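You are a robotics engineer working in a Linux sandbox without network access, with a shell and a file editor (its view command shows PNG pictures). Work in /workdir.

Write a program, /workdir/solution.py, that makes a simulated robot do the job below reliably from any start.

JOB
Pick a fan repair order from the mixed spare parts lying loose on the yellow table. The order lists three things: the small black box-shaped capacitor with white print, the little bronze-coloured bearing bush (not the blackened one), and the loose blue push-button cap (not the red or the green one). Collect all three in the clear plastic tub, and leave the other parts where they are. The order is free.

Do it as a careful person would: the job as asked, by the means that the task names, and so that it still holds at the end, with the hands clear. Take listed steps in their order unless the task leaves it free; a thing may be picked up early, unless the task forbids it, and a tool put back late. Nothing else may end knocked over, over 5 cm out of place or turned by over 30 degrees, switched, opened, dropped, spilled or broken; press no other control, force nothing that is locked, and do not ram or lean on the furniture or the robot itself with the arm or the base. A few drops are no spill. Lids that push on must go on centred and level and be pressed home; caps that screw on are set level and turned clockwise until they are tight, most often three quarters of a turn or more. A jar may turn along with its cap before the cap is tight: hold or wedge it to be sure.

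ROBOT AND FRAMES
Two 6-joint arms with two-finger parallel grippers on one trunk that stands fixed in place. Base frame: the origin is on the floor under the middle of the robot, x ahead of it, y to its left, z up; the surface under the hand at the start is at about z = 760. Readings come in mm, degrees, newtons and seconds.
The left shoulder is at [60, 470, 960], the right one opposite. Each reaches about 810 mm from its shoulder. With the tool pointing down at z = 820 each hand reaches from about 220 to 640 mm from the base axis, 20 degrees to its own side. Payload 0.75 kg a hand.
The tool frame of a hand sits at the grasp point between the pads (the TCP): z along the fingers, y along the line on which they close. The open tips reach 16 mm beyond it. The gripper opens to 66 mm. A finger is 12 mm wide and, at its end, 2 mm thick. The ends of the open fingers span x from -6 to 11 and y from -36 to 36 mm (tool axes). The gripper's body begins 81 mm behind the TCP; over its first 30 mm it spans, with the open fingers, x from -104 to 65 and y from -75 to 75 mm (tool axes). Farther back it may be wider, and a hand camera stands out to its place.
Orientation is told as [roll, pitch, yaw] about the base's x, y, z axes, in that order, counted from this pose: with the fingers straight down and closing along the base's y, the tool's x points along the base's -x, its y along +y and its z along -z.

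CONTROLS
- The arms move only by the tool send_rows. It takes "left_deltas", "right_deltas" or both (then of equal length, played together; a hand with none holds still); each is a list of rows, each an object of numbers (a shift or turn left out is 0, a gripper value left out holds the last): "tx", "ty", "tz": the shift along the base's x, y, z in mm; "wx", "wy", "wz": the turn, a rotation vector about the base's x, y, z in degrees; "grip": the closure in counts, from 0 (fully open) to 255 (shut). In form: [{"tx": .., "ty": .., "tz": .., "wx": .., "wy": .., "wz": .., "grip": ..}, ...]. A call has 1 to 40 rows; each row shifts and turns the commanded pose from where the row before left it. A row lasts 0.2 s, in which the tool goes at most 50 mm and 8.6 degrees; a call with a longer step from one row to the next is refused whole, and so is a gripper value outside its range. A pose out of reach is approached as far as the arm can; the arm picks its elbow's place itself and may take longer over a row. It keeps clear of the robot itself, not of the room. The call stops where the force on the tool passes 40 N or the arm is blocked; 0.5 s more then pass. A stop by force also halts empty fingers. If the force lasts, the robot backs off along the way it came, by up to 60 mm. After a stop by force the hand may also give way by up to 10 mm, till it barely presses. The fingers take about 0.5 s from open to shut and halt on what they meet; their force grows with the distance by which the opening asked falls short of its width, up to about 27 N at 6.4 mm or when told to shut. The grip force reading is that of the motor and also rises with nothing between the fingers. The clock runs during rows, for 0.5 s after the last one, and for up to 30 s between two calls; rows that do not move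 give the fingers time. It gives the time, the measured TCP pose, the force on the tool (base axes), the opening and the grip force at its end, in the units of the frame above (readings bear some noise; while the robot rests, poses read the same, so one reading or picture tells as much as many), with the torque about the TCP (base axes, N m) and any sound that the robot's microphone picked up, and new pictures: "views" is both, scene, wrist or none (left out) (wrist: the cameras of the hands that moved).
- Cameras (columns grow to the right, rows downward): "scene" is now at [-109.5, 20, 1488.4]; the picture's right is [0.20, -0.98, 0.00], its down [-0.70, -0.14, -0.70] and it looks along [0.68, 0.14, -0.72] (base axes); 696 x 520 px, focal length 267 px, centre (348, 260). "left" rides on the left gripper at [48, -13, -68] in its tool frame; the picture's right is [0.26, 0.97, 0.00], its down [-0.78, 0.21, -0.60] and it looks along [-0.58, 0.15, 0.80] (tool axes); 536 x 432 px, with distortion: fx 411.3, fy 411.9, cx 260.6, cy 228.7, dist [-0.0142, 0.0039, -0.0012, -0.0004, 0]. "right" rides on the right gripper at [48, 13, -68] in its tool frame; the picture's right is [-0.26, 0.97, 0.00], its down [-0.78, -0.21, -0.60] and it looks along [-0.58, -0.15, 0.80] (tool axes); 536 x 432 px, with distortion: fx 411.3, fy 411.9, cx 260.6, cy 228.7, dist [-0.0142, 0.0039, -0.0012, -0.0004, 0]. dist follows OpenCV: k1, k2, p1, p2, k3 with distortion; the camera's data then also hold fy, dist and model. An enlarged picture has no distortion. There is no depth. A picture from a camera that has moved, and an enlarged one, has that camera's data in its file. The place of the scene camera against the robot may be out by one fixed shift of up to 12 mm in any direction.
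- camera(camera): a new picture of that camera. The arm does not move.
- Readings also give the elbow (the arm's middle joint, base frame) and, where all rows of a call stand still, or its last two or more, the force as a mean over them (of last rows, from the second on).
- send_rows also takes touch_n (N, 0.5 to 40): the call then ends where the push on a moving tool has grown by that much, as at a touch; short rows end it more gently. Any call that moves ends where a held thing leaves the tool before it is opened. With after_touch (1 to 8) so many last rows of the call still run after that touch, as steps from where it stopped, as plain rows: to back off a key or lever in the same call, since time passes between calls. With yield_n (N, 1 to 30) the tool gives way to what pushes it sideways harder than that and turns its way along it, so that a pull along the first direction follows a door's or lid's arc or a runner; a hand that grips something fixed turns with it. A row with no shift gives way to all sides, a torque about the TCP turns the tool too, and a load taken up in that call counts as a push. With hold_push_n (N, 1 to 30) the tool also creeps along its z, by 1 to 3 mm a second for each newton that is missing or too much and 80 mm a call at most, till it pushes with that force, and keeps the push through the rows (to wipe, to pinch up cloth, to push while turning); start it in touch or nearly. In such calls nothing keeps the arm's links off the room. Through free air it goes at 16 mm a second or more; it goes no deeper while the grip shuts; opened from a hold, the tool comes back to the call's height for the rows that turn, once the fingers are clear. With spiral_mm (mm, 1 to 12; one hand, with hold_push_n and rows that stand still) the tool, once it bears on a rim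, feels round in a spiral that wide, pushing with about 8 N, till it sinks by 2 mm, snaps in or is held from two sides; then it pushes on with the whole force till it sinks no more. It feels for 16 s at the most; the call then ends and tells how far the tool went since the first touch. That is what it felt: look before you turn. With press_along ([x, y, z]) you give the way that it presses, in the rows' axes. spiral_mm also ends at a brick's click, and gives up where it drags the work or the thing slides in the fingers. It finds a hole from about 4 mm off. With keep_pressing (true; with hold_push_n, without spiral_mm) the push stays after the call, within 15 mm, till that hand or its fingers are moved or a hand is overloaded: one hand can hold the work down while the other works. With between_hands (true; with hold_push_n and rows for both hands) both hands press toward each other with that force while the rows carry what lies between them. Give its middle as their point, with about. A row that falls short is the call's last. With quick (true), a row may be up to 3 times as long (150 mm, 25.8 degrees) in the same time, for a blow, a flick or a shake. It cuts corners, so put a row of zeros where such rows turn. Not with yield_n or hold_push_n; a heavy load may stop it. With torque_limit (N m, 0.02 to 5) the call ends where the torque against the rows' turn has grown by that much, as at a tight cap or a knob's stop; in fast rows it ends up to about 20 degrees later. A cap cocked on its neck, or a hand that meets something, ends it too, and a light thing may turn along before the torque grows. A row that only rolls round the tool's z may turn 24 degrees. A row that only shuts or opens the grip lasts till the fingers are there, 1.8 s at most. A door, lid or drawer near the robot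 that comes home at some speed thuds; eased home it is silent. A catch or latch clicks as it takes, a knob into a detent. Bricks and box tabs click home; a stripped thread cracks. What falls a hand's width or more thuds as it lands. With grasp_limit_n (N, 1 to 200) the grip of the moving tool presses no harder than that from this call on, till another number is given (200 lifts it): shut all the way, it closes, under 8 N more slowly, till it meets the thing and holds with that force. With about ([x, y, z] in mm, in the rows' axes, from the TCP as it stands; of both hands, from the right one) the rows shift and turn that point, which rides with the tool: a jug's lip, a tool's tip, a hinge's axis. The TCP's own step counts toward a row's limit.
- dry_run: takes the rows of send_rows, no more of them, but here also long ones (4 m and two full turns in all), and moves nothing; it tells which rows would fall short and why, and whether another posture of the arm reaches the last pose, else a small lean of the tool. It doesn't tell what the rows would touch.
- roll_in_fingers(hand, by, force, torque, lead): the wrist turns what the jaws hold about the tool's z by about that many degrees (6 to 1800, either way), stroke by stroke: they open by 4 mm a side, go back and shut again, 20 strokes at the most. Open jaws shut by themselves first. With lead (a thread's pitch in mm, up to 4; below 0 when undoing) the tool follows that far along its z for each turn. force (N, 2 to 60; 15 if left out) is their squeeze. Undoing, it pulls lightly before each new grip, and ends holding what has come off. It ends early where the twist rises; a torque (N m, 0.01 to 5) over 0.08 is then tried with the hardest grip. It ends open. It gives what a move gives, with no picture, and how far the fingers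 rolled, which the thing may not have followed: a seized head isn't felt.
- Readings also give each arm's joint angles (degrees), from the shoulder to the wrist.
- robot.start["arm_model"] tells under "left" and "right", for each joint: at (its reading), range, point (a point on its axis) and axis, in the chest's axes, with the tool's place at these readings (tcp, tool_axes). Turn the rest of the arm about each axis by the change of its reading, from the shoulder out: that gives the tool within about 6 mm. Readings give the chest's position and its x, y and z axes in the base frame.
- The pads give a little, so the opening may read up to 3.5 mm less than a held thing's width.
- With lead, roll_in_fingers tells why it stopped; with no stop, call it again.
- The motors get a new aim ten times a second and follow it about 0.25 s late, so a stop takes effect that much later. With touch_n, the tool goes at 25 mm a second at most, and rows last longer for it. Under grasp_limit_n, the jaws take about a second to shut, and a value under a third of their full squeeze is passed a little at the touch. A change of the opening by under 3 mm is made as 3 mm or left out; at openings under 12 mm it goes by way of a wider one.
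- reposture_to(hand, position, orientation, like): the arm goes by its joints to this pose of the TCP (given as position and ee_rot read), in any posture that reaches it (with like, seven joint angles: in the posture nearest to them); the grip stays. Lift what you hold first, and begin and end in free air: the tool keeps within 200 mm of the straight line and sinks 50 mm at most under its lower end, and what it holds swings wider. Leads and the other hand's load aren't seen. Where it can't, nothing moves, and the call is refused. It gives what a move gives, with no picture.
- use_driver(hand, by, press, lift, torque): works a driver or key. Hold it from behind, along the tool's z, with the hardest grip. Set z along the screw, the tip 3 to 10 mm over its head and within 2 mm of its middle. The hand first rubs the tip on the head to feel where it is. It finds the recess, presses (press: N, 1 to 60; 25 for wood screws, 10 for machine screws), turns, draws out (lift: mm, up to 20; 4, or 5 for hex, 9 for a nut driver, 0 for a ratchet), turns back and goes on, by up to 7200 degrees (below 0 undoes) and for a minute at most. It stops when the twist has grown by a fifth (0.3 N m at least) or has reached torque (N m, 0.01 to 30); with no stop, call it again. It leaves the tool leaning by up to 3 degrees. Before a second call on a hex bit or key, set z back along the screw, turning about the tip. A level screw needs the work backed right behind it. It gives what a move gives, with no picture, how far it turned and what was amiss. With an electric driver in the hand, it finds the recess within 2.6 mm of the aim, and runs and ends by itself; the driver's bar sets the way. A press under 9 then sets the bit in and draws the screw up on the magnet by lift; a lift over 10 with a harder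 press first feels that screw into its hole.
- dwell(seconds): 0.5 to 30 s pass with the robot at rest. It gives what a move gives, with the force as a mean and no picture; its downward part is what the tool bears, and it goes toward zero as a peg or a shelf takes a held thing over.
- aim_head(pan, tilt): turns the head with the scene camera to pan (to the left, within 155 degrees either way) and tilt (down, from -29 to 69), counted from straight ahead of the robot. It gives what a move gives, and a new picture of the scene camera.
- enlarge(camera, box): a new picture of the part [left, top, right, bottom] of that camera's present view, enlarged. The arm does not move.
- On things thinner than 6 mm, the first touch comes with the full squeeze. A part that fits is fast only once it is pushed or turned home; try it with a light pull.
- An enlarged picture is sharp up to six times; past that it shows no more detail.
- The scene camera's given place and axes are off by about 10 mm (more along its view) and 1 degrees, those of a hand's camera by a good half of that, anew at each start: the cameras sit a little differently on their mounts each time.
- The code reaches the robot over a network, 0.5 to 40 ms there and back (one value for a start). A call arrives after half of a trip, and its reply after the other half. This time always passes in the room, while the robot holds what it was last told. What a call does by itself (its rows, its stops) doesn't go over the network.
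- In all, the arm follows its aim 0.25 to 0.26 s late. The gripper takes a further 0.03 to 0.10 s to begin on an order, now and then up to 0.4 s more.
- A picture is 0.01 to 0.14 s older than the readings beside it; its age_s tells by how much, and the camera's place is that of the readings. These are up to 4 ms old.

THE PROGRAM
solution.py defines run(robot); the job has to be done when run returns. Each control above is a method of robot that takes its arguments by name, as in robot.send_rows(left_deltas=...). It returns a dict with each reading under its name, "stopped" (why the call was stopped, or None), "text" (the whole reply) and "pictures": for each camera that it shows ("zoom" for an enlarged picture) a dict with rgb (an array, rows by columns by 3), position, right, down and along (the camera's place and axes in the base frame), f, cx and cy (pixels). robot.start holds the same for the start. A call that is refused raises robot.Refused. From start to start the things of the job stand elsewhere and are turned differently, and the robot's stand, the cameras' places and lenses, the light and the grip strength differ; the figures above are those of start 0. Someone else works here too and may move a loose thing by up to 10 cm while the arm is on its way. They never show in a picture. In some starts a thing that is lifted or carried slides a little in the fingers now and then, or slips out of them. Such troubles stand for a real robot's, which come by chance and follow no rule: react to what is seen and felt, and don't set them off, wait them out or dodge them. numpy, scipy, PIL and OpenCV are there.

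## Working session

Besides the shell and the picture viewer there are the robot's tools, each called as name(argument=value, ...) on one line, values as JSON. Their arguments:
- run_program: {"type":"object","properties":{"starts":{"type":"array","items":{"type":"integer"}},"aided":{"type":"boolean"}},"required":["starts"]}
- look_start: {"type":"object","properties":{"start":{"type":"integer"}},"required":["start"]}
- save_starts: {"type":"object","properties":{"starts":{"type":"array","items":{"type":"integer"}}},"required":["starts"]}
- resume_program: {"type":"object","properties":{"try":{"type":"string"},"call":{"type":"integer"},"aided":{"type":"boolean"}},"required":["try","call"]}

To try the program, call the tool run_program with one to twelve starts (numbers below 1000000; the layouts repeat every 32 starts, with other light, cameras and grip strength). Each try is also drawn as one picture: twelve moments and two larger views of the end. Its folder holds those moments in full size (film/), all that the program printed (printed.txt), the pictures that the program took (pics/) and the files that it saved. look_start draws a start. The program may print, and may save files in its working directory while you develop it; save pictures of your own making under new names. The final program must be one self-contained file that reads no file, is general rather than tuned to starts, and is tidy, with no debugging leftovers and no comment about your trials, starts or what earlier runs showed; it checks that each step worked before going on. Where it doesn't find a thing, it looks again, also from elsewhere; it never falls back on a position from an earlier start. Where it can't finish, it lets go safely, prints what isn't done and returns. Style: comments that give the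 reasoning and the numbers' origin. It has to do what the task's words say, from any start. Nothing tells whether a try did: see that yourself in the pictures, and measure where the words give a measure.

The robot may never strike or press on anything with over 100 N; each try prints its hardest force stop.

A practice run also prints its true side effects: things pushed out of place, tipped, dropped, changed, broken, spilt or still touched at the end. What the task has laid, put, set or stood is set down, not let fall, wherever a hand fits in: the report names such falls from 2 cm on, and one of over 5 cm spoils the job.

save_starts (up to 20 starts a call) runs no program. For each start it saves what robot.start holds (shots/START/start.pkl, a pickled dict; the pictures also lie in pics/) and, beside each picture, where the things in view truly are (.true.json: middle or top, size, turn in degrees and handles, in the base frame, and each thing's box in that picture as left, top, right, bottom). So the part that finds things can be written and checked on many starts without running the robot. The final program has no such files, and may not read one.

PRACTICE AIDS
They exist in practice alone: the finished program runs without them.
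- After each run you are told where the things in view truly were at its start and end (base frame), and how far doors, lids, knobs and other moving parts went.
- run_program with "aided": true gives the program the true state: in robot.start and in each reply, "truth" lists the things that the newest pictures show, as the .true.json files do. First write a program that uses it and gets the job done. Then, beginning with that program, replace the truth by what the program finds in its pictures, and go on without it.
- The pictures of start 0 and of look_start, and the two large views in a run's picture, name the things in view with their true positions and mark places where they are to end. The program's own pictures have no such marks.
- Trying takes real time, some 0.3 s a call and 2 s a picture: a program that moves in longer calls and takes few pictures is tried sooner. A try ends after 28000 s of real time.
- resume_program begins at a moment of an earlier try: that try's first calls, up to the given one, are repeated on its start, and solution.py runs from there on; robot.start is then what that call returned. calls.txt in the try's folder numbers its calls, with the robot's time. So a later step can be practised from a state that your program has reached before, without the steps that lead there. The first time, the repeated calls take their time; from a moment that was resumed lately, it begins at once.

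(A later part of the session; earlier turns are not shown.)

View /workdir/tmp/m.png

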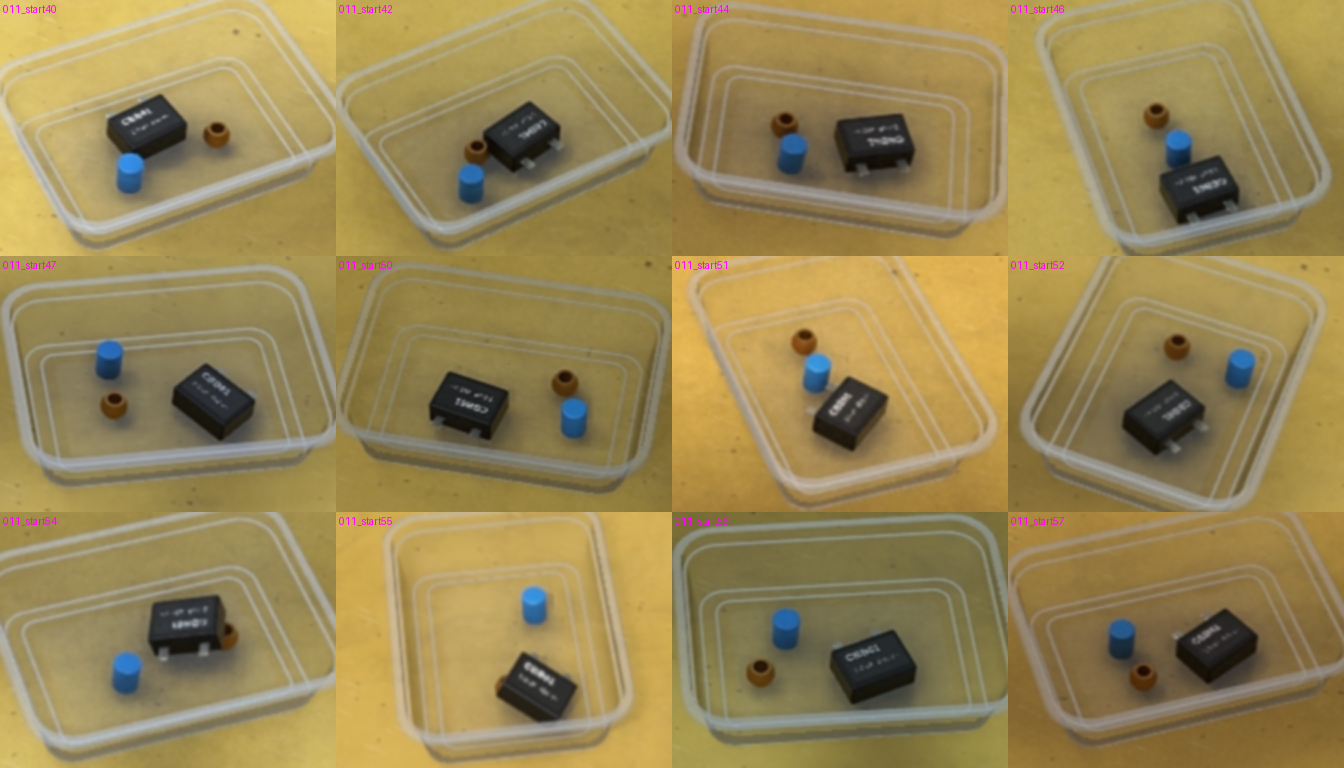

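```bash
cd /workdir && wc -l src/*.py && cat src/a_base.py src/b_vision.py
```

```text
  180 src/a_base.py
   64 src/b_vision.py
  191 src/c_things.py
   30 src/collect.py
   67 src/d_fingers.py
  116 src/e_plan.py
   14 src/exp.py
  260 src/f_job.py
   96 src/z_debug.py
 1018 total
import math
from dataclasses import dataclass, replace
from itertools import product

import cv2
import numpy as np
from scipy import ndimage, optimize
from scipy.spatial import distance
from scipy.spatial.transform import Rotation

TABLE_Z = 761.0
TIP = np.array([2.8, 0.0, 15.7])
PARK = np.array([330.0, 400.0, 990.0])
UP = np.array([0.0, 0.0, 1.0])
TOOL_DOWN = np.diag([-1.0, 1.0, -1.0])


class Trouble(Exception):
    """A step did not work out; the caller backs off and looks again."""


def turn(axes, degrees):
    return Rotation.from_euler(axes, degrees, degrees=True).as_matrix()


def turn_vector(rot):
    return Rotation.from_matrix(rot).as_rotvec(degrees=True)


def apart(a, b):
    return np.linalg.norm((a - b)[..., :2], axis=-1)


def wrapped(degrees, period=360):
    return (degrees + period / 2) % period - period / 2


def heading(yaw):
    return np.array([np.cos(np.radians(yaw)), np.sin(np.radians(yaw)), 0.0])


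def tool_axes(yaw, lean):
    return turn("yz", [-lean, yaw]) @ TOOL_DOWN


class Arm:
    JOINTS = [0, 1, 3, 4, 5, 6]
    WAIST, SHOULDER, PITCH = 0, 1, 4

    def __init__(self, robot, side):
        self.robot, self.side = robot, side
        self.model = {k: np.array(v, float) for k, v in robot.start["arm_model"][side].items()}
        self.chest = np.array(robot.start["chest position"])
        self.shoulder = self.chest + self.model["point"][1]
        self.outward = np.sign(self.shoulder[1])
        self.home = PARK * [1, self.outward, 1]
        self.yaw = 0.0
        self.read(robot.start)
        self.aim = None

    def forward(self, q):
        rot, shift, axes, points = np.eye(3), self.chest, [], []
        for j, angle in zip(self.JOINTS, q):
            axis, point = self.model["axis"][j], self.model["point"][j]
            axes.append(rot @ axis)
            points.append(rot @ point + shift)
            step = Rotation.from_rotvec(axis * (angle - self.model["at"][j]), degrees=True).as_matrix()
            shift, rot = shift + rot @ (point - step @ point), rot @ step
        tool = rot @ self.model["tool_axes"].T
        tip = rot @ self.model["tcp"] + shift + tool @ TIP
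        jacobian = np.vstack([np.radians(np.cross(axes, tip - points)).T, np.transpose(axes)])
        return tip, tool, jacobian

    def inverse(self, tip, rot, q):
        for _ in range(30):
            at, tool, jacobian = self.forward(q)
            miss = np.r_[tip - at, turn_vector(rot @ tool.T)]
            if abs(miss).max() < 0.01:
                return q
            step = np.linalg.solve(jacobian, miss)
            q = q + step * min(1.0, 15.0 / abs(step).max())
        raise Trouble(f"the {self.side} arm cannot reach {tip.round()}")

    def read(self, reply):
        self.joints = reply[self.side + "_joint angles"]
        self.rot = turn("xyz", reply[self.side + "_ee_rot"]) @ TOOL_DOWN
        self.tip = reply[self.side + "_position"] + self.rot @ TIP
        self.yaw += wrapped(np.degrees(np.arctan2(-self.rot[0, 1], self.rot[1, 1])) - self.yaw)
        self.lean = np.degrees(np.arcsin(self.rot[:, 2] @ heading(self.yaw)))
        self.q = self.inverse(self.tip, self.rot, np.array(self.joints)[self.JOINTS])
        self.width = reply[self.side + "_width"]
        self.lift_force = reply[self.side + "_wrist_force"][2]

    def call(self, control, **arguments):
        aim, self.aim = self.aim, None
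        try:
            reply = control(**arguments)
        except self.robot.Refused as refusal:
            raise Trouble(str(refusal)) from None
        self.read(reply)
        if reply["stopped"]:
            raise Trouble(reply["stopped"])
        self.aim = aim

    def send(self, rows, **options):
        for first in range(0, len(rows), 40):
            self.call(self.robot.send_rows, **{self.side + "_deltas": rows[first:first + 40]}, **options)

    def jump(self, tip, yaw=0.0, lean=0.0):
        rot = tool_axes(yaw, lean)
        angles = Rotation.from_matrix(rot @ TOOL_DOWN).as_euler("xyz", degrees=True)
        self.call(self.robot.reposture_to, hand=self.side, position=(tip - rot @ TIP).tolist(),
                  orientation=angles.tolist(), like=self.joints)
        self.aim = self.inverse(tip, rot, self.q)

    def lead_band(self, tip):
        return (np.array([-0.12, -0.5 - 0.004 * apart(tip, self.shoulder), -0.9, -0.1, -0.25, -0.15]),
                np.array([0.12, -0.1, 0.1, 0.1, 0.25, 0.15]))

    def steer(self, aims):
        rows = []
        tip, rot, _ = self.forward(self.aim)
        for aim in aims:
            next_tip, next_rot, _ = self.forward(aim)
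            shift = next_tip - tip - (next_rot - rot) @ TIP
            twist = turn_vector(next_rot @ rot.T)
            count = int(max(np.linalg.norm(shift) / 49, np.linalg.norm(twist) / 8.5)) + 1
            rows += [dict(zip(("tx", "ty", "tz", "wx", "wy", "wz"), (np.r_[shift, twist] / count).tolist()))] * count
            tip, rot = next_tip, next_rot
        self.aim = aims[-1]
        self.send(rows)

    def go(self, goal, yaw, lean, step=30.0):
        start, end = np.r_[self.tip, self.yaw, self.lean], np.r_[goal, yaw, lean]
        count = int(1.3 * max(np.linalg.norm((end - start)[:3]) / step, np.linalg.norm((end - start)[3:]) / 7)) + 1
        q, lead, aims = self.q, self.aim - self.q, []
        for k in np.arange(1, count + 1) / count:
            pose = start + (end - start) * (k - 0.3 * np.sin(2 * np.pi * k) / (2 * np.pi))
            next_q = self.inverse(pose[:3], tool_axes(*pose[3:]), q)
            low, high = self.lead_band(pose[:3])
            lead = np.where(next_q - q > 0.05, high, np.where(next_q - q < -0.05, low, np.clip(lead, low, high)))
            q = next_q
            aims.append(q + lead)
        self.steer(aims)

    def rise(self, height):
        if self.aim is None:
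            self.send([{"tz": max(TABLE_Z + 100 - self.tip[2], 0.0) / 5}] * 5)
            self.jump(self.tip + 10 * UP, self.yaw, self.lean)
        elif self.tip[2] < TABLE_Z + height - 5:
            self.go(np.r_[self.tip[:2], TABLE_Z + height], self.yaw, self.lean, step=15)

    def creep(self, sideways, down=0.0):
        joints = [self.WAIST, self.PITCH] + [self.SHOULDER] * (down > 0)
        step = np.zeros(6)
        step[joints] = np.linalg.solve(self.forward(self.q)[2][:len(joints), joints], np.r_[sideways[:2], -down][:len(joints)])
        old, (low, high) = self.aim - self.q, self.lead_band(self.tip)
        lead = np.where(step > 0.1, np.maximum(old, high), np.where(step < -0.1, np.minimum(old, low), old))
        lead[self.SHOULDER] = max(old[self.SHOULDER], -0.3) if down else -0.8
        self.steer([self.q + step + lead])

    def align(self, goal):
        for _ in range(4):
            if apart(goal, self.tip) > 1.0:
                self.creep(goal - self.tip)

    def lower(self, goal):
        heights, forces = [np.inf, self.tip[2]], [5.0]
        while self.tip[2] > goal[2] + 1.5:
            self.creep(0.3 * (goal - self.tip), 2.5)
            heights.append(self.tip[2])
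            pushed = self.lift_force - np.median(forces)
            if pushed > 12 or pushed > 4.5 and heights[-2] - heights[-1] < 0.7 or heights[-3] - heights[-1] < 1.4:
                self.creep(np.zeros(2))
                return True
            forces.append(self.lift_force)
        return False

    def open_to(self, width):
        self.send([{"grip": float(np.clip(255 * (1 - width / 66), 0, 255))}])


class View:
    def __init__(self, picture, position=None, axes=None):
        self.focal = np.array([picture["f"], picture.get("fy", picture["f"])])
        self.middle = np.array([picture["cx"], picture["cy"]])
        self.position = np.array(picture["position"]) if position is None else position
        self.axes = np.array([picture["right"], picture["down"], picture["along"]]) if axes is None else axes
        rgb = np.ascontiguousarray(picture["rgb"], np.float32)
        if "dist" in picture:
            lens = np.diag([*self.focal, 1.0])
            lens[:2, 2] = self.middle
            maps = cv2.initUndistortRectifyMap(lens, np.array(picture["dist"]), None, lens, rgb.shape[1::-1], cv2.CV_32FC1)
            rgb = cv2.remap(rgb, *maps, cv2.INTER_LINEAR, borderMode=cv2.BORDER_REPLICATE)
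        self.rgb = cv2.GaussianBlur(rgb, (0, 0), 0.8)
        self.hidden = np.zeros(rgb.shape[:2], bool)
        self.sort_colours()

    def sort_colours(self):
        r, g, b = self.rgb.transpose(2, 0, 1)
        yellow = (g > 0.7 * r) & (g < 1.08 * r) & (b < 0.65 * g) & (r > 70)
        tr, tg, tb = np.median(self.rgb[yellow], axis=0) if yellow.any() else (200.0, 168.0, 84.0)
        hue = g / (r + 1) * tr / tg
        chroma = (r + g - 2 * b) / (tr + tg - 2 * tb)
        self.brightness = r / tr
        self.pale = np.float32((b - (r + g) * tb / (tr + tg)) / tr)
        red = (hue < 0.55) & (b > 0.6 * g) & (r > 0.3 * tr)
        blue = (b > 1.3 * r + 0.04 * tr) & (b > g)
        green = (g > 1.2 * r + 0.05 * tr) & (g > 1.3 * b)
        bronze = (hue < 0.89) & (b < 0.62 * g) & (r > 0.25 * tr) & ~grown(red, 3)
        dark = (self.brightness + np.maximum(chroma, 0) < 0.47) & ~grown(red | blue | green, 2)
        self.masks = {"red": grown(red, 1), "blue": grown(blue, 1), "green": green, "bronze": bronze, "dark": grown(dark, 1)}
        self.table = (abs(hue - 1) < 0.11) & (chroma > 0.3 * self.brightness) & ~dark

    def strokes(self, widest):
        return cv2.morphologyEx(self.pale, cv2.MORPH_TOPHAT, np.ones((int(widest) | 1,) * 2, np.uint8))

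    def project(self, points):
        local = (points - self.position) @ self.axes.T
        return self.middle + self.focal * local[..., :2] / np.maximum(local[..., 2:], 1.0)

    def on_plane(self, pixel, z):
        ray = np.r_[(pixel - self.middle) / self.focal, 1.0] @ self.axes
        return self.position + ray * (z - self.position[2]) / min(ray[2], -0.01)

    def scale(self, point):
        return self.focal[0] / np.maximum((point - self.position) @ self.axes[2], 1.0)

    def sample(self, image, pixels, outside=0.0):
        return ndimage.map_coordinates(np.asarray(image, np.float32), [pixels[..., 1], pixels[..., 0]], order=1, cval=outside)


def grown(mask, pixels):
    disc = cv2.getStructuringElement(cv2.MORPH_ELLIPSE, (2 * pixels + 1,) * 2)
    return cv2.dilate(mask.astype(np.uint8), disc) > 0


def rounded_box(half_x, half_y, corner, height, spacing):
    angles = np.radians(np.arange(0.5, 361))
    normals = np.c_[np.cos(angles), np.sin(angles)]
    points = np.sign(normals) * [half_x - corner, half_y - corner] + corner * normals
    length = np.r_[0, np.cumsum(np.linalg.norm(np.diff(points, axis=0), axis=1))]
    steps = np.arange(0, length[-1], spacing)
    return np.c_[np.interp(steps, length, points[:, 0]), np.interp(steps, length, points[:, 1]), np.full(len(steps), height)]
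```

```bash
cd /workdir && cat src/c_things.py src/d_fingers.py
```

```text
class Shape:
    """A convex body as it rests on the table: points on its skin, about the middle of its foot."""

    def __init__(self, points, turns=True, tabs=(0, 0)):
        self.points = np.array(points, float)
        self.size = np.ptp(self.points, axis=0)
        self.turns, self.tabs = turns, np.array(tabs)


def lathe(*profile):
    angles = np.radians(np.arange(0, 360, 15))
    return np.array([(r * np.cos(a), r * np.sin(a), z) for r, z in profile for a in angles])


def block(length, width, height):
    corners = [(x * length / 2, y * width / 2, z) for x in (-1, 1) for y in (-1, 1) for z in (0, height)]
    return Shape(corners, tabs=(8 * (length == 27), 8 * (width == 27)))


CAP_SKIN = lathe((7.2, 0), (7.2, 16.5), (6, 18))
CAP = [Shape(CAP_SKIN, False), Shape(CAP_SKIN[:, ::-1] + [-9, 0, 7.2])]
BUSH = [Shape(lathe((5.1, 0), (6.9, 2.5), (7.5, 5.5), (6.9, 8.5), (5.1, 11)), False)]
KINDS = {
    "capacitor": ("dark", [block(37, 27, 15), block(37, 15, 27), block(27, 15, 37)]),
    "bronze bush": ("bronze", BUSH),
    "blue cap": ("blue", CAP),
    "red cap": ("red", CAP),
    "green cap": ("green", CAP),
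    "blackened bush": ("dark", BUSH),
    "knob": ("dark", [Shape(lathe((20.5, 0), (20.5, 4), (14.5, 27)), False)]),
    "guard nut": ("dark", [Shape(lathe((33, 0), (33, 13)), False)]),
}


@dataclass
class Thing:
    name: str
    at: np.ndarray
    yaw: float
    shape: Shape
    match: float


def placed(points, at, yaw):
    cos, sin = np.cos(np.radians(yaw)), np.sin(np.radians(yaw))
    return points @ np.array([[cos, sin, 0], [-sin, cos, 0], [0, 0, 1]]) + at


def silhouette(view, points, at, yaw):
    pixels = view.project(placed(points, at, yaw))
    return pixels[cv2.convexHull(pixels.astype(np.float32), returnPoints=False)[:, 0]]


def outside(polygon, pixels):
    sides = np.roll(polygon, -1, axis=0) - polygon
    normals = sides[:, ::-1] * [1, -1] / (np.linalg.norm(sides, axis=1, keepdims=True) + 1e-9)
    return (pixels @ normals.T - (polygon * normals).sum(axis=1)).max(axis=1)


def area(polygon):
    return cv2.contourArea(polygon.astype(np.float32))


def contours(mask):
    return cv2.findContours(np.uint8(mask), cv2.RETR_EXTERNAL, cv2.CHAIN_APPROX_NONE)[0]


def filled(polygon, size):
    return cv2.fillPoly(np.zeros(size, np.uint8), [np.round(polygon * 16).astype(np.int32)], 1, shift=4) > 0


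def fit_shape(view, name, shape, blob, unseen, outline):
    start = np.r_[view.on_plane(np.argwhere(blob).mean(axis=0)[::-1], TABLE_Z + shape.size[2] / 2)[:2], TABLE_Z]
    if not 0.3 < blob.sum() / area(silhouette(view, shape.points, start, 45)) < 1.7:
        return None
    soft = 1.0 + view.scale(start)
    top = shape.points[shape.points[:, 2] == shape.size[2]] if name == "capacitor" else None

    def misses(pose):
        at, yaw = start + np.r_[pose[:2], 0], pose[2] * shape.turns
        miss = outside(silhouette(view, shape.points, at, yaw), outline) + 0.5
        if top is not None:
            miss = np.minimum(abs(miss), np.hypot(outside(silhouette(view, top, at, yaw), outline) + 0.5, 0.3 * soft))
        return np.arctan(miss / soft)

    poses = [np.array([0, 0, yaw], float) for yaw in (range(0, 180, 10) if shape.turns else [0])]
    poses.sort(key=lambda pose: np.sum(misses(pose) ** 2))
    fits = [optimize.least_squares(misses, pose, max_nfev=25, x_scale=[1, 1, 3]) for pose in poses[:4]]
    pose = min(fits, key=lambda fit: fit.cost).x
    at, yaw = start + np.r_[pose[:2], 0], pose[2] * shape.turns
    hull = silhouette(view, shape.points, at, yaw)
    model = filled(hull, blob.shape) & ~unseen
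    lacking = model & ~blob
    sides, hint = 0, -0.05 * (shape is not KINDS[name][1][0])
    if top is not None:
        sides = (lacking & ~filled(silhouette(view, top, at, yaw), blob.shape)).sum()
        strokes = view.strokes(7 * view.scale(at))[filled(silhouette(view, top * [0.8, 0.8, 1], at, yaw), blob.shape)]
        hint += np.clip((strokes > 0.07).sum() / max(strokes.size, 1) - 0.08, -0.05, 0.1)
    overlap = (model & blob).sum() / (blob.sum() + lacking.sum() - 0.5 * sides)
    return Thing(name, at, yaw, shape, overlap + hint - 0.4 * max(0.0, 1 - model.sum() / area(hull)))


def find_things(view, names=KINDS):
    size = view.hidden.shape
    patches = [c for c in contours(view.table) if area(c) > 0.02 * view.table.size]
    if not patches:
        return []
    hidden = view.hidden | grown(~filled(cv2.convexHull(np.vstack(patches)), size), 2)
    hidden[[0, -1]] = hidden[:, [0, -1]] = True
    white = (view.pale > 0.18) & (view.brightness > 0.45) & ~grown(view.masks["blue"], 2)
    found = []
    for colour in sorted({KINDS[name][0] for name in names}):
        mask = view.masks[colour]
        others = np.any([white] + [other for other in view.masks.values() if other is not mask], axis=0)
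        for contour in contours(cv2.morphologyEx(np.uint8(mask & ~hidden), cv2.MORPH_CLOSE, np.ones((3, 3)))):
            scale = view.scale(view.on_plane(contour[:, 0].mean(axis=0), TABLE_Z))
            if not max(30, 50 * scale ** 2) < area(contour) < 6000 * scale ** 2:
                continue
            blob = filled(contour, size)
            if colour == "dark":
                blob &= grown(~grown(~blob & ~hidden, int(3.3 * scale)), int(4.3 * scale))
            around = grown(blob, 6) & ~grown(blob, 3) & ~hidden
            if view.table[around].sum() <= 0.3 * around.sum():
                continue
            blob = filled(cv2.convexHull(cv2.findNonZero(np.uint8(blob))), size) & ~hidden
            unseen = hidden | others & ~blob
            outline = np.argwhere(blob & grown(~blob, 1) & ~grown(unseen, 2))[:, ::-1]
            if len(outline) < 12:
                continue
            found += [fit_shape(view, name, shape, blob, unseen, outline[::1 + len(outline) // 100])
                      for name in names if KINDS[name][0] == colour for shape in KINDS[name][1]]
    return [thing for thing in found if thing and thing.match > 0.55]


def told_apart(found):
    things = {}
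    for thing in sorted(found, key=lambda thing: -thing.match):
        rivals = [other for other in things.values() if KINDS[other.name][0] == KINDS[thing.name][0]]
        if thing.match > 0.7 and thing.name not in things and all(
                apart(thing.at, other.at) > 0.4 * (thing.shape.size[1] + other.shape.size[1]) for other in rivals):
            things[thing.name] = thing
    return things


TUB_LINES = [rounded_box(58, 79, 17, 40, 1.5), rounded_box(55.5, 76.5, 17, 32, 3),
             rounded_box(47.5, 69, 13, 3, 3), rounded_box(39, 61, 9, 5, 3)]


def line_evidence(view, scale):
    ridge = view.strokes(16 * scale)
    ridge = cv2.dilate(np.clip(ridge / 0.07 - 0.3, 0, 1), np.ones((int(0.5 * scale + 0.6) * 2 + 1,) * 2, np.uint8))
    ridge = cv2.GaussianBlur(ridge, (0, 0), 0.7 * scale)
    seen = cv2.blur(np.float32(view.table), (int(24 * scale),) * 2) > 0.3
    seen &= ~view.hidden & ~grown(view.masks["dark"], 3)
    return (ridge - 0.3) * seen, seen


def find_tub(views, middle, reach, yaws, rises=(0,), cell=1.5, least=0.12):
    scales = [view.focal[0] / np.linalg.norm(middle - view.position) for view in views]
    evidence, seen = zip(*map(line_evidence, views, scales))

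    def gather(images, points):
        return sum(view.sample(image, view.project(points)) * np.minimum(view.scale(points) / scale, 1) ** 2
                   for view, image, scale in zip(views, images, scales)).astype(np.float32)

    side = int(102 / cell)
    half = side + int(reach / cell)
    grid = np.mgrid[-half:half + 1, -half:half + 1, :1][..., 0].transpose(1, 2, 0) * cell + middle
    trials = []
    for rise in rises:
        planes = [gather(evidence, grid + (rise + line[0, 2]) * UP) for line in TUB_LINES]
        for yaw in yaws:
            score = 0
            for line, plane in zip(TUB_LINES, planes):
                stencil = np.zeros((2 * side + 1,) * 2, np.float32)
                np.add.at(stencil, tuple(np.round(placed(line, 0, yaw)[:, :2] / cell + side).astype(int).T), 1)
                score = score + cv2.matchTemplate(plane, stencil, cv2.TM_CCORR)
            row, column = np.unravel_index(score.argmax(), score.shape)
            trials.append((score.max(), grid[row + side, column + side] + rise * UP, yaw))
    score, at, yaw = max(trials, key=lambda trial: trial[0])
    points = placed(np.vstack(TUB_LINES), at, yaw)
    return Thing("tub", at, yaw, None, score / max(gather(seen, points).sum(), least * len(points)))


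def front_edge(view):
    grid = np.mgrid[190:460:2, -500:300:5, TABLE_Z:TABLE_Z + 1][..., 0].transpose(1, 2, 0)
    shade = view.sample(view.brightness, view.project(grid)) + 0.01
    dimmer = np.median(shade[:-4] / shade[4:], axis=1) < 0.9
    return grid[:-4, 0, 0][dimmer].max(initial=190)


FINGER_EDGE = np.array([[12.9, 12.35, -9.3], [7.87, 1.5, 15.7], [7.87, -0.1, 15.7], [-2.15, -0.1, 15.7], [-10.8, 2.2, -9.3]])


class HandCamera:
    def __init__(self, robot, arm):
        self.robot, self.arm = robot, arm
        picture = robot.start["pictures"][arm.side]
        self.axes = np.array([picture["right"], picture["down"], picture["along"]]) @ arm.rot
        self.place = (picture["position"] - arm.tip) @ arm.rot + TIP
        self.trust = 0.0
        self.calibrate(View(picture, self.place, self.axes))

    def finger(self, sign):
        return (FINGER_EDGE + [0, self.arm.width / 2, 0]) * [1, sign, 1]

    def edges(self, view):
        pixels, normals = [], []
        for sign in (-1, 1):
            corners = view.project(self.finger(sign))
            for a, b, count in zip(corners, corners[1:], (16, 2, 10, 16)):
                pixels += list(np.linspace(a, b, count + 2)[1:-1])
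                normals += [(b - a)[::-1] * [-sign, sign] / np.linalg.norm(b - a)] * count
        return np.array(pixels), np.array(normals)

    def calibrate(self, view):
        red = np.minimum(view.brightness, 0.9)
        smooth = cv2.GaussianBlur(red, (0, 0), 1.5)
        shifts = np.mgrid[-80:81:3, -80:81:3].reshape(2, -1, 1).transpose(1, 2, 0)
        trials = []
        for depth in np.arange(-20, 21, 2.0):
            view.position = self.place + depth * self.axes[2]
            pixels, normals = self.edges(view)
            contrast = np.nan_to_num(view.sample(smooth, pixels + 4 * normals + shifts, np.nan)
                                     - view.sample(smooth, pixels - 4 * normals + shifts, np.nan)).mean(axis=1)
            trials.append((contrast.max(), view.position - shifts[contrast.argmax(), 0] @ self.axes[:2] / view.scale(TIP)))
        view.position = max(trials, key=lambda trial: trial[0])[1]
        for reach in (8, 4):
            pixels, normals = self.edges(view)
            steps = np.arange(-reach, reach, 0.25)
            profiles = view.sample(red, pixels[:, None] + steps[:, None] * normals[:, None], np.nan)
            slopes = np.nan_to_num(np.gradient(profiles, 0.25, axis=1))
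            seen = pixels + steps[slopes.argmax(axis=1), None] * normals
            sharp = slopes.max(axis=1) > 0.04

            def misses(pose):
                view.position, view.axes = pose[:3], self.axes @ turn("xyz", pose[3:])
                return np.r_[((self.edges(view)[0] - seen) * normals).sum(axis=1) * sharp, pose[3:]]

            pose = optimize.least_squares(misses, np.r_[view.position, 0, 0, 0], loss="soft_l1", f_scale=0.7).x
            share = (sharp & (abs(misses(pose)[:-3]) < 1.0)).reshape(2, -1).mean(axis=1).min()
        if share > max(self.trust, 0.5):
            self.place, self.axes, self.trust = view.position, view.axes, share

    def look(self):
        view = View(self.robot.camera(camera=self.arm.side)["pictures"][self.arm.side], self.place, self.axes)
        if self.trust < 0.9:
            self.calibrate(view)
        view.position, view.axes = self.place, self.axes
        for sign in (-1, 1):
            corners = view.project(self.finger(sign))
            near, far = (end + 20 * (end - tip) for tip, end in (corners[[1, 0]], corners[[3, 4]]))
            view.hidden |= grown(filled(np.vstack([near, corners, far]), view.hidden.shape), 4)
        view.position = self.arm.tip + self.arm.rot @ (self.place - TIP)
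        view.axes = self.axes @ self.arm.rot.T
        return view
```

```bash
cd /workdir && cat src/e_plan.py
```

```text
WRIST = 216.0


@dataclass
class Plan:
    cost: float
    arm: Arm
    at: np.ndarray
    yaw: float
    lean: float
    opening: float
    load: float = 0.0

    def hand_points(self):
        fingers = [(x, sign * (self.opening / 2 + y), -h) for h in (0, 9, 18, 27, 36, 45, 56) for sign in (-1, 1)
                   for x in (-5.5 - 0.35 * h, 0, 5.5 + 0.21 * h) for y in (0, 2 + 0.45 * h)]
        camera = [(x, y, z) for x, z in ((35, -76), (48, -70), (60, -78)) for y in (-24, -8, 8, 24)]
        body = [(x, y, -97) for x in (-107, 62) for y in range(-75, 76, 15)]
        held = [(x * self.load, y * (self.opening / 2 - 5), 0) for x in (-1, 0, 1) for y in (-1, 0, 1) if self.load]
        return np.array(fingers + camera + body + held) @ tool_axes(self.yaw, self.lean).T + self.at

    def like(self, other):
        return (self.arm is other.arm and apart(self.at, other.at) < 20
                and abs(self.yaw - other.yaw) < 20 and abs(self.lean - other.lean) < 10)


def bearing(arm, at):
    return np.degrees(np.arctan2(*(at - arm.shoulder)[1::-1]))


def inside(tub, at, margin=0.0):
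    return bool(np.all(abs(placed(at - tub.at, 0, -tub.yaw)[:2]) < np.array([52, 74]) + margin))


def posts_of(thing):
    """Rows of x, y, radius and height."""
    if thing.name == "tub":
        rings = [(TUB_LINES[0][::4], 3, 40), (TUB_LINES[2][::2], 0, 12)]
    elif thing.shape.turns:
        half = thing.shape.size[:2] / 2 + thing.shape.tabs - 4
        grid = [(x, y, 0) for x in np.linspace(-half[0], half[0], 5) for y in np.linspace(-half[1], half[1], 5)]
        rings = [(np.array(grid), 4.5, thing.shape.size[2])]
    else:
        rings = [(np.zeros((1, 3)), thing.shape.size[0] / 2, thing.shape.size[2])]
    return np.vstack([np.c_[placed(points, thing.at, thing.yaw)[:, :2], np.tile([radius, top], (len(points), 1))]
                      for points, radius, top in rings])


def stance_cost(arm, at, yaw, lean):
    x, y, _ = at - arm.shoulder
    swing = abs(wrapped(yaw - math.degrees(math.atan2(y, x))))
    back = WRIST * math.sin(math.radians(lean))
    reach = math.hypot(x - back * math.cos(math.radians(yaw)), y - back * math.sin(math.radians(yaw)))
    if not 170 < reach < 580 or swing > 115:
        return np.inf
    return 0.03 * swing + 0.1 * lean + 0.006 * lean ** 2 + 0.02 * max(0.0, reach - 545, 220 - reach) ** 2


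def room(points, posts):
    posts = posts[apart(posts, points[:1, [0, 1, 2, 2]]) < 200]
    beside = distance.cdist(points[:, :2], posts[:, :2]) - posts[:, 2]
    above = points[:, 2:] - TABLE_Z - posts[:, 3]
    return np.maximum(beside, above).min(initial=50.0)


class Planner:
    def __init__(self, posts, loose, failed):
        self.posts, self.loose, self.failed = posts, loose, failed

    def cheapest(self, plans, wanted):
        best = None
        for plan in sorted(plans, key=lambda plan: plan.cost):
            if plan.cost >= (best.cost if best else np.inf):
                break
            points = plan.hand_points()
            free = room(points, self.posts)
            plan.cost += 60 * max(0.0, 1 - free / wanted) ** 2 + 12 * sum(map(plan.like, self.failed))
            plan.cost += 20 * max(0.0, 1 - room(points, self.loose) / 8) ** 2
            if free > 0 and (not best or plan.cost < best.cost):
                best = plan
        return best

    def grasp(self, arm, thing):
        shape, radial = thing.shape, bearing(arm, thing.at)
        if shape.turns:
            grips = [(thing.yaw + 90 * (axis + 1) + half, shape.size[axis] + 2 * shape.tabs[axis], 2 * shape.tabs[axis])
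                     for axis in (0, 1) for half in (0, 180)]
        else:
            grips = [(radial + swing, shape.size[0], 0) for swing in range(-105, 106, 15)]
        plans = []
        for (yaw, width, awkward), lean, spare in product(grips, (0, 7, 14, 20, 25, 30, 35), (18, 10)):
            yaw = radial + wrapped(yaw - radial)
            at = thing.at + 5 * np.tan(np.radians(lean)) * heading(yaw)
            sight = at + np.linspace([15, 0, -28], [45, 0, -84], 8) @ tool_axes(yaw, lean).T
            cost = stance_cost(arm, at, yaw, lean) + awkward + 0.5 * (18 - spare) + 0.15 * lean
            plans.append(Plan(cost + 6 * (room(sight, self.posts) < 8), arm, at, yaw, lean, width + spare))
        return self.cheapest(plans, 12)

    def set_down(self, arm, spots, width, wanted):
        plans = []
        for at, cost in spots:
            for yaw, lean in product(bearing(arm, at) + np.array([-25, 0, 25]), range(0, 51, 5)):
                plans.append(Plan(cost + stance_cost(arm, at, yaw, lean), arm, at, yaw, lean, width + 9, 22 if width > 22 else 8))
        return self.cheapest(plans, wanted)

    def into_tub(self, arm, tub, width):
        spots = [(placed(np.array([x, y, drop]), tub.at, tub.yaw), 0.1 * (56 - abs(y)) + cost)
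                 for x in range(-32, 33, 8) for y in range(-56, 57, 8) for drop, cost in ((0, 0), (13, 26), (34, 120))]
        return self.set_down(arm, spots, width, 12)

    def onto_table(self, arm, tub, width, edge, near, slack):
        spots = [np.array([x, y, TABLE_Z]) for x in np.arange(edge + 75, 540, 15) for y in range(-510, 400, 15)]
        spots = [(at, 0.1 * max(0.0, apart(at, near) - slack)) for at in spots if not (tub and inside(tub, at, 25))]
        return self.set_down(arm, spots, width, 40)
```

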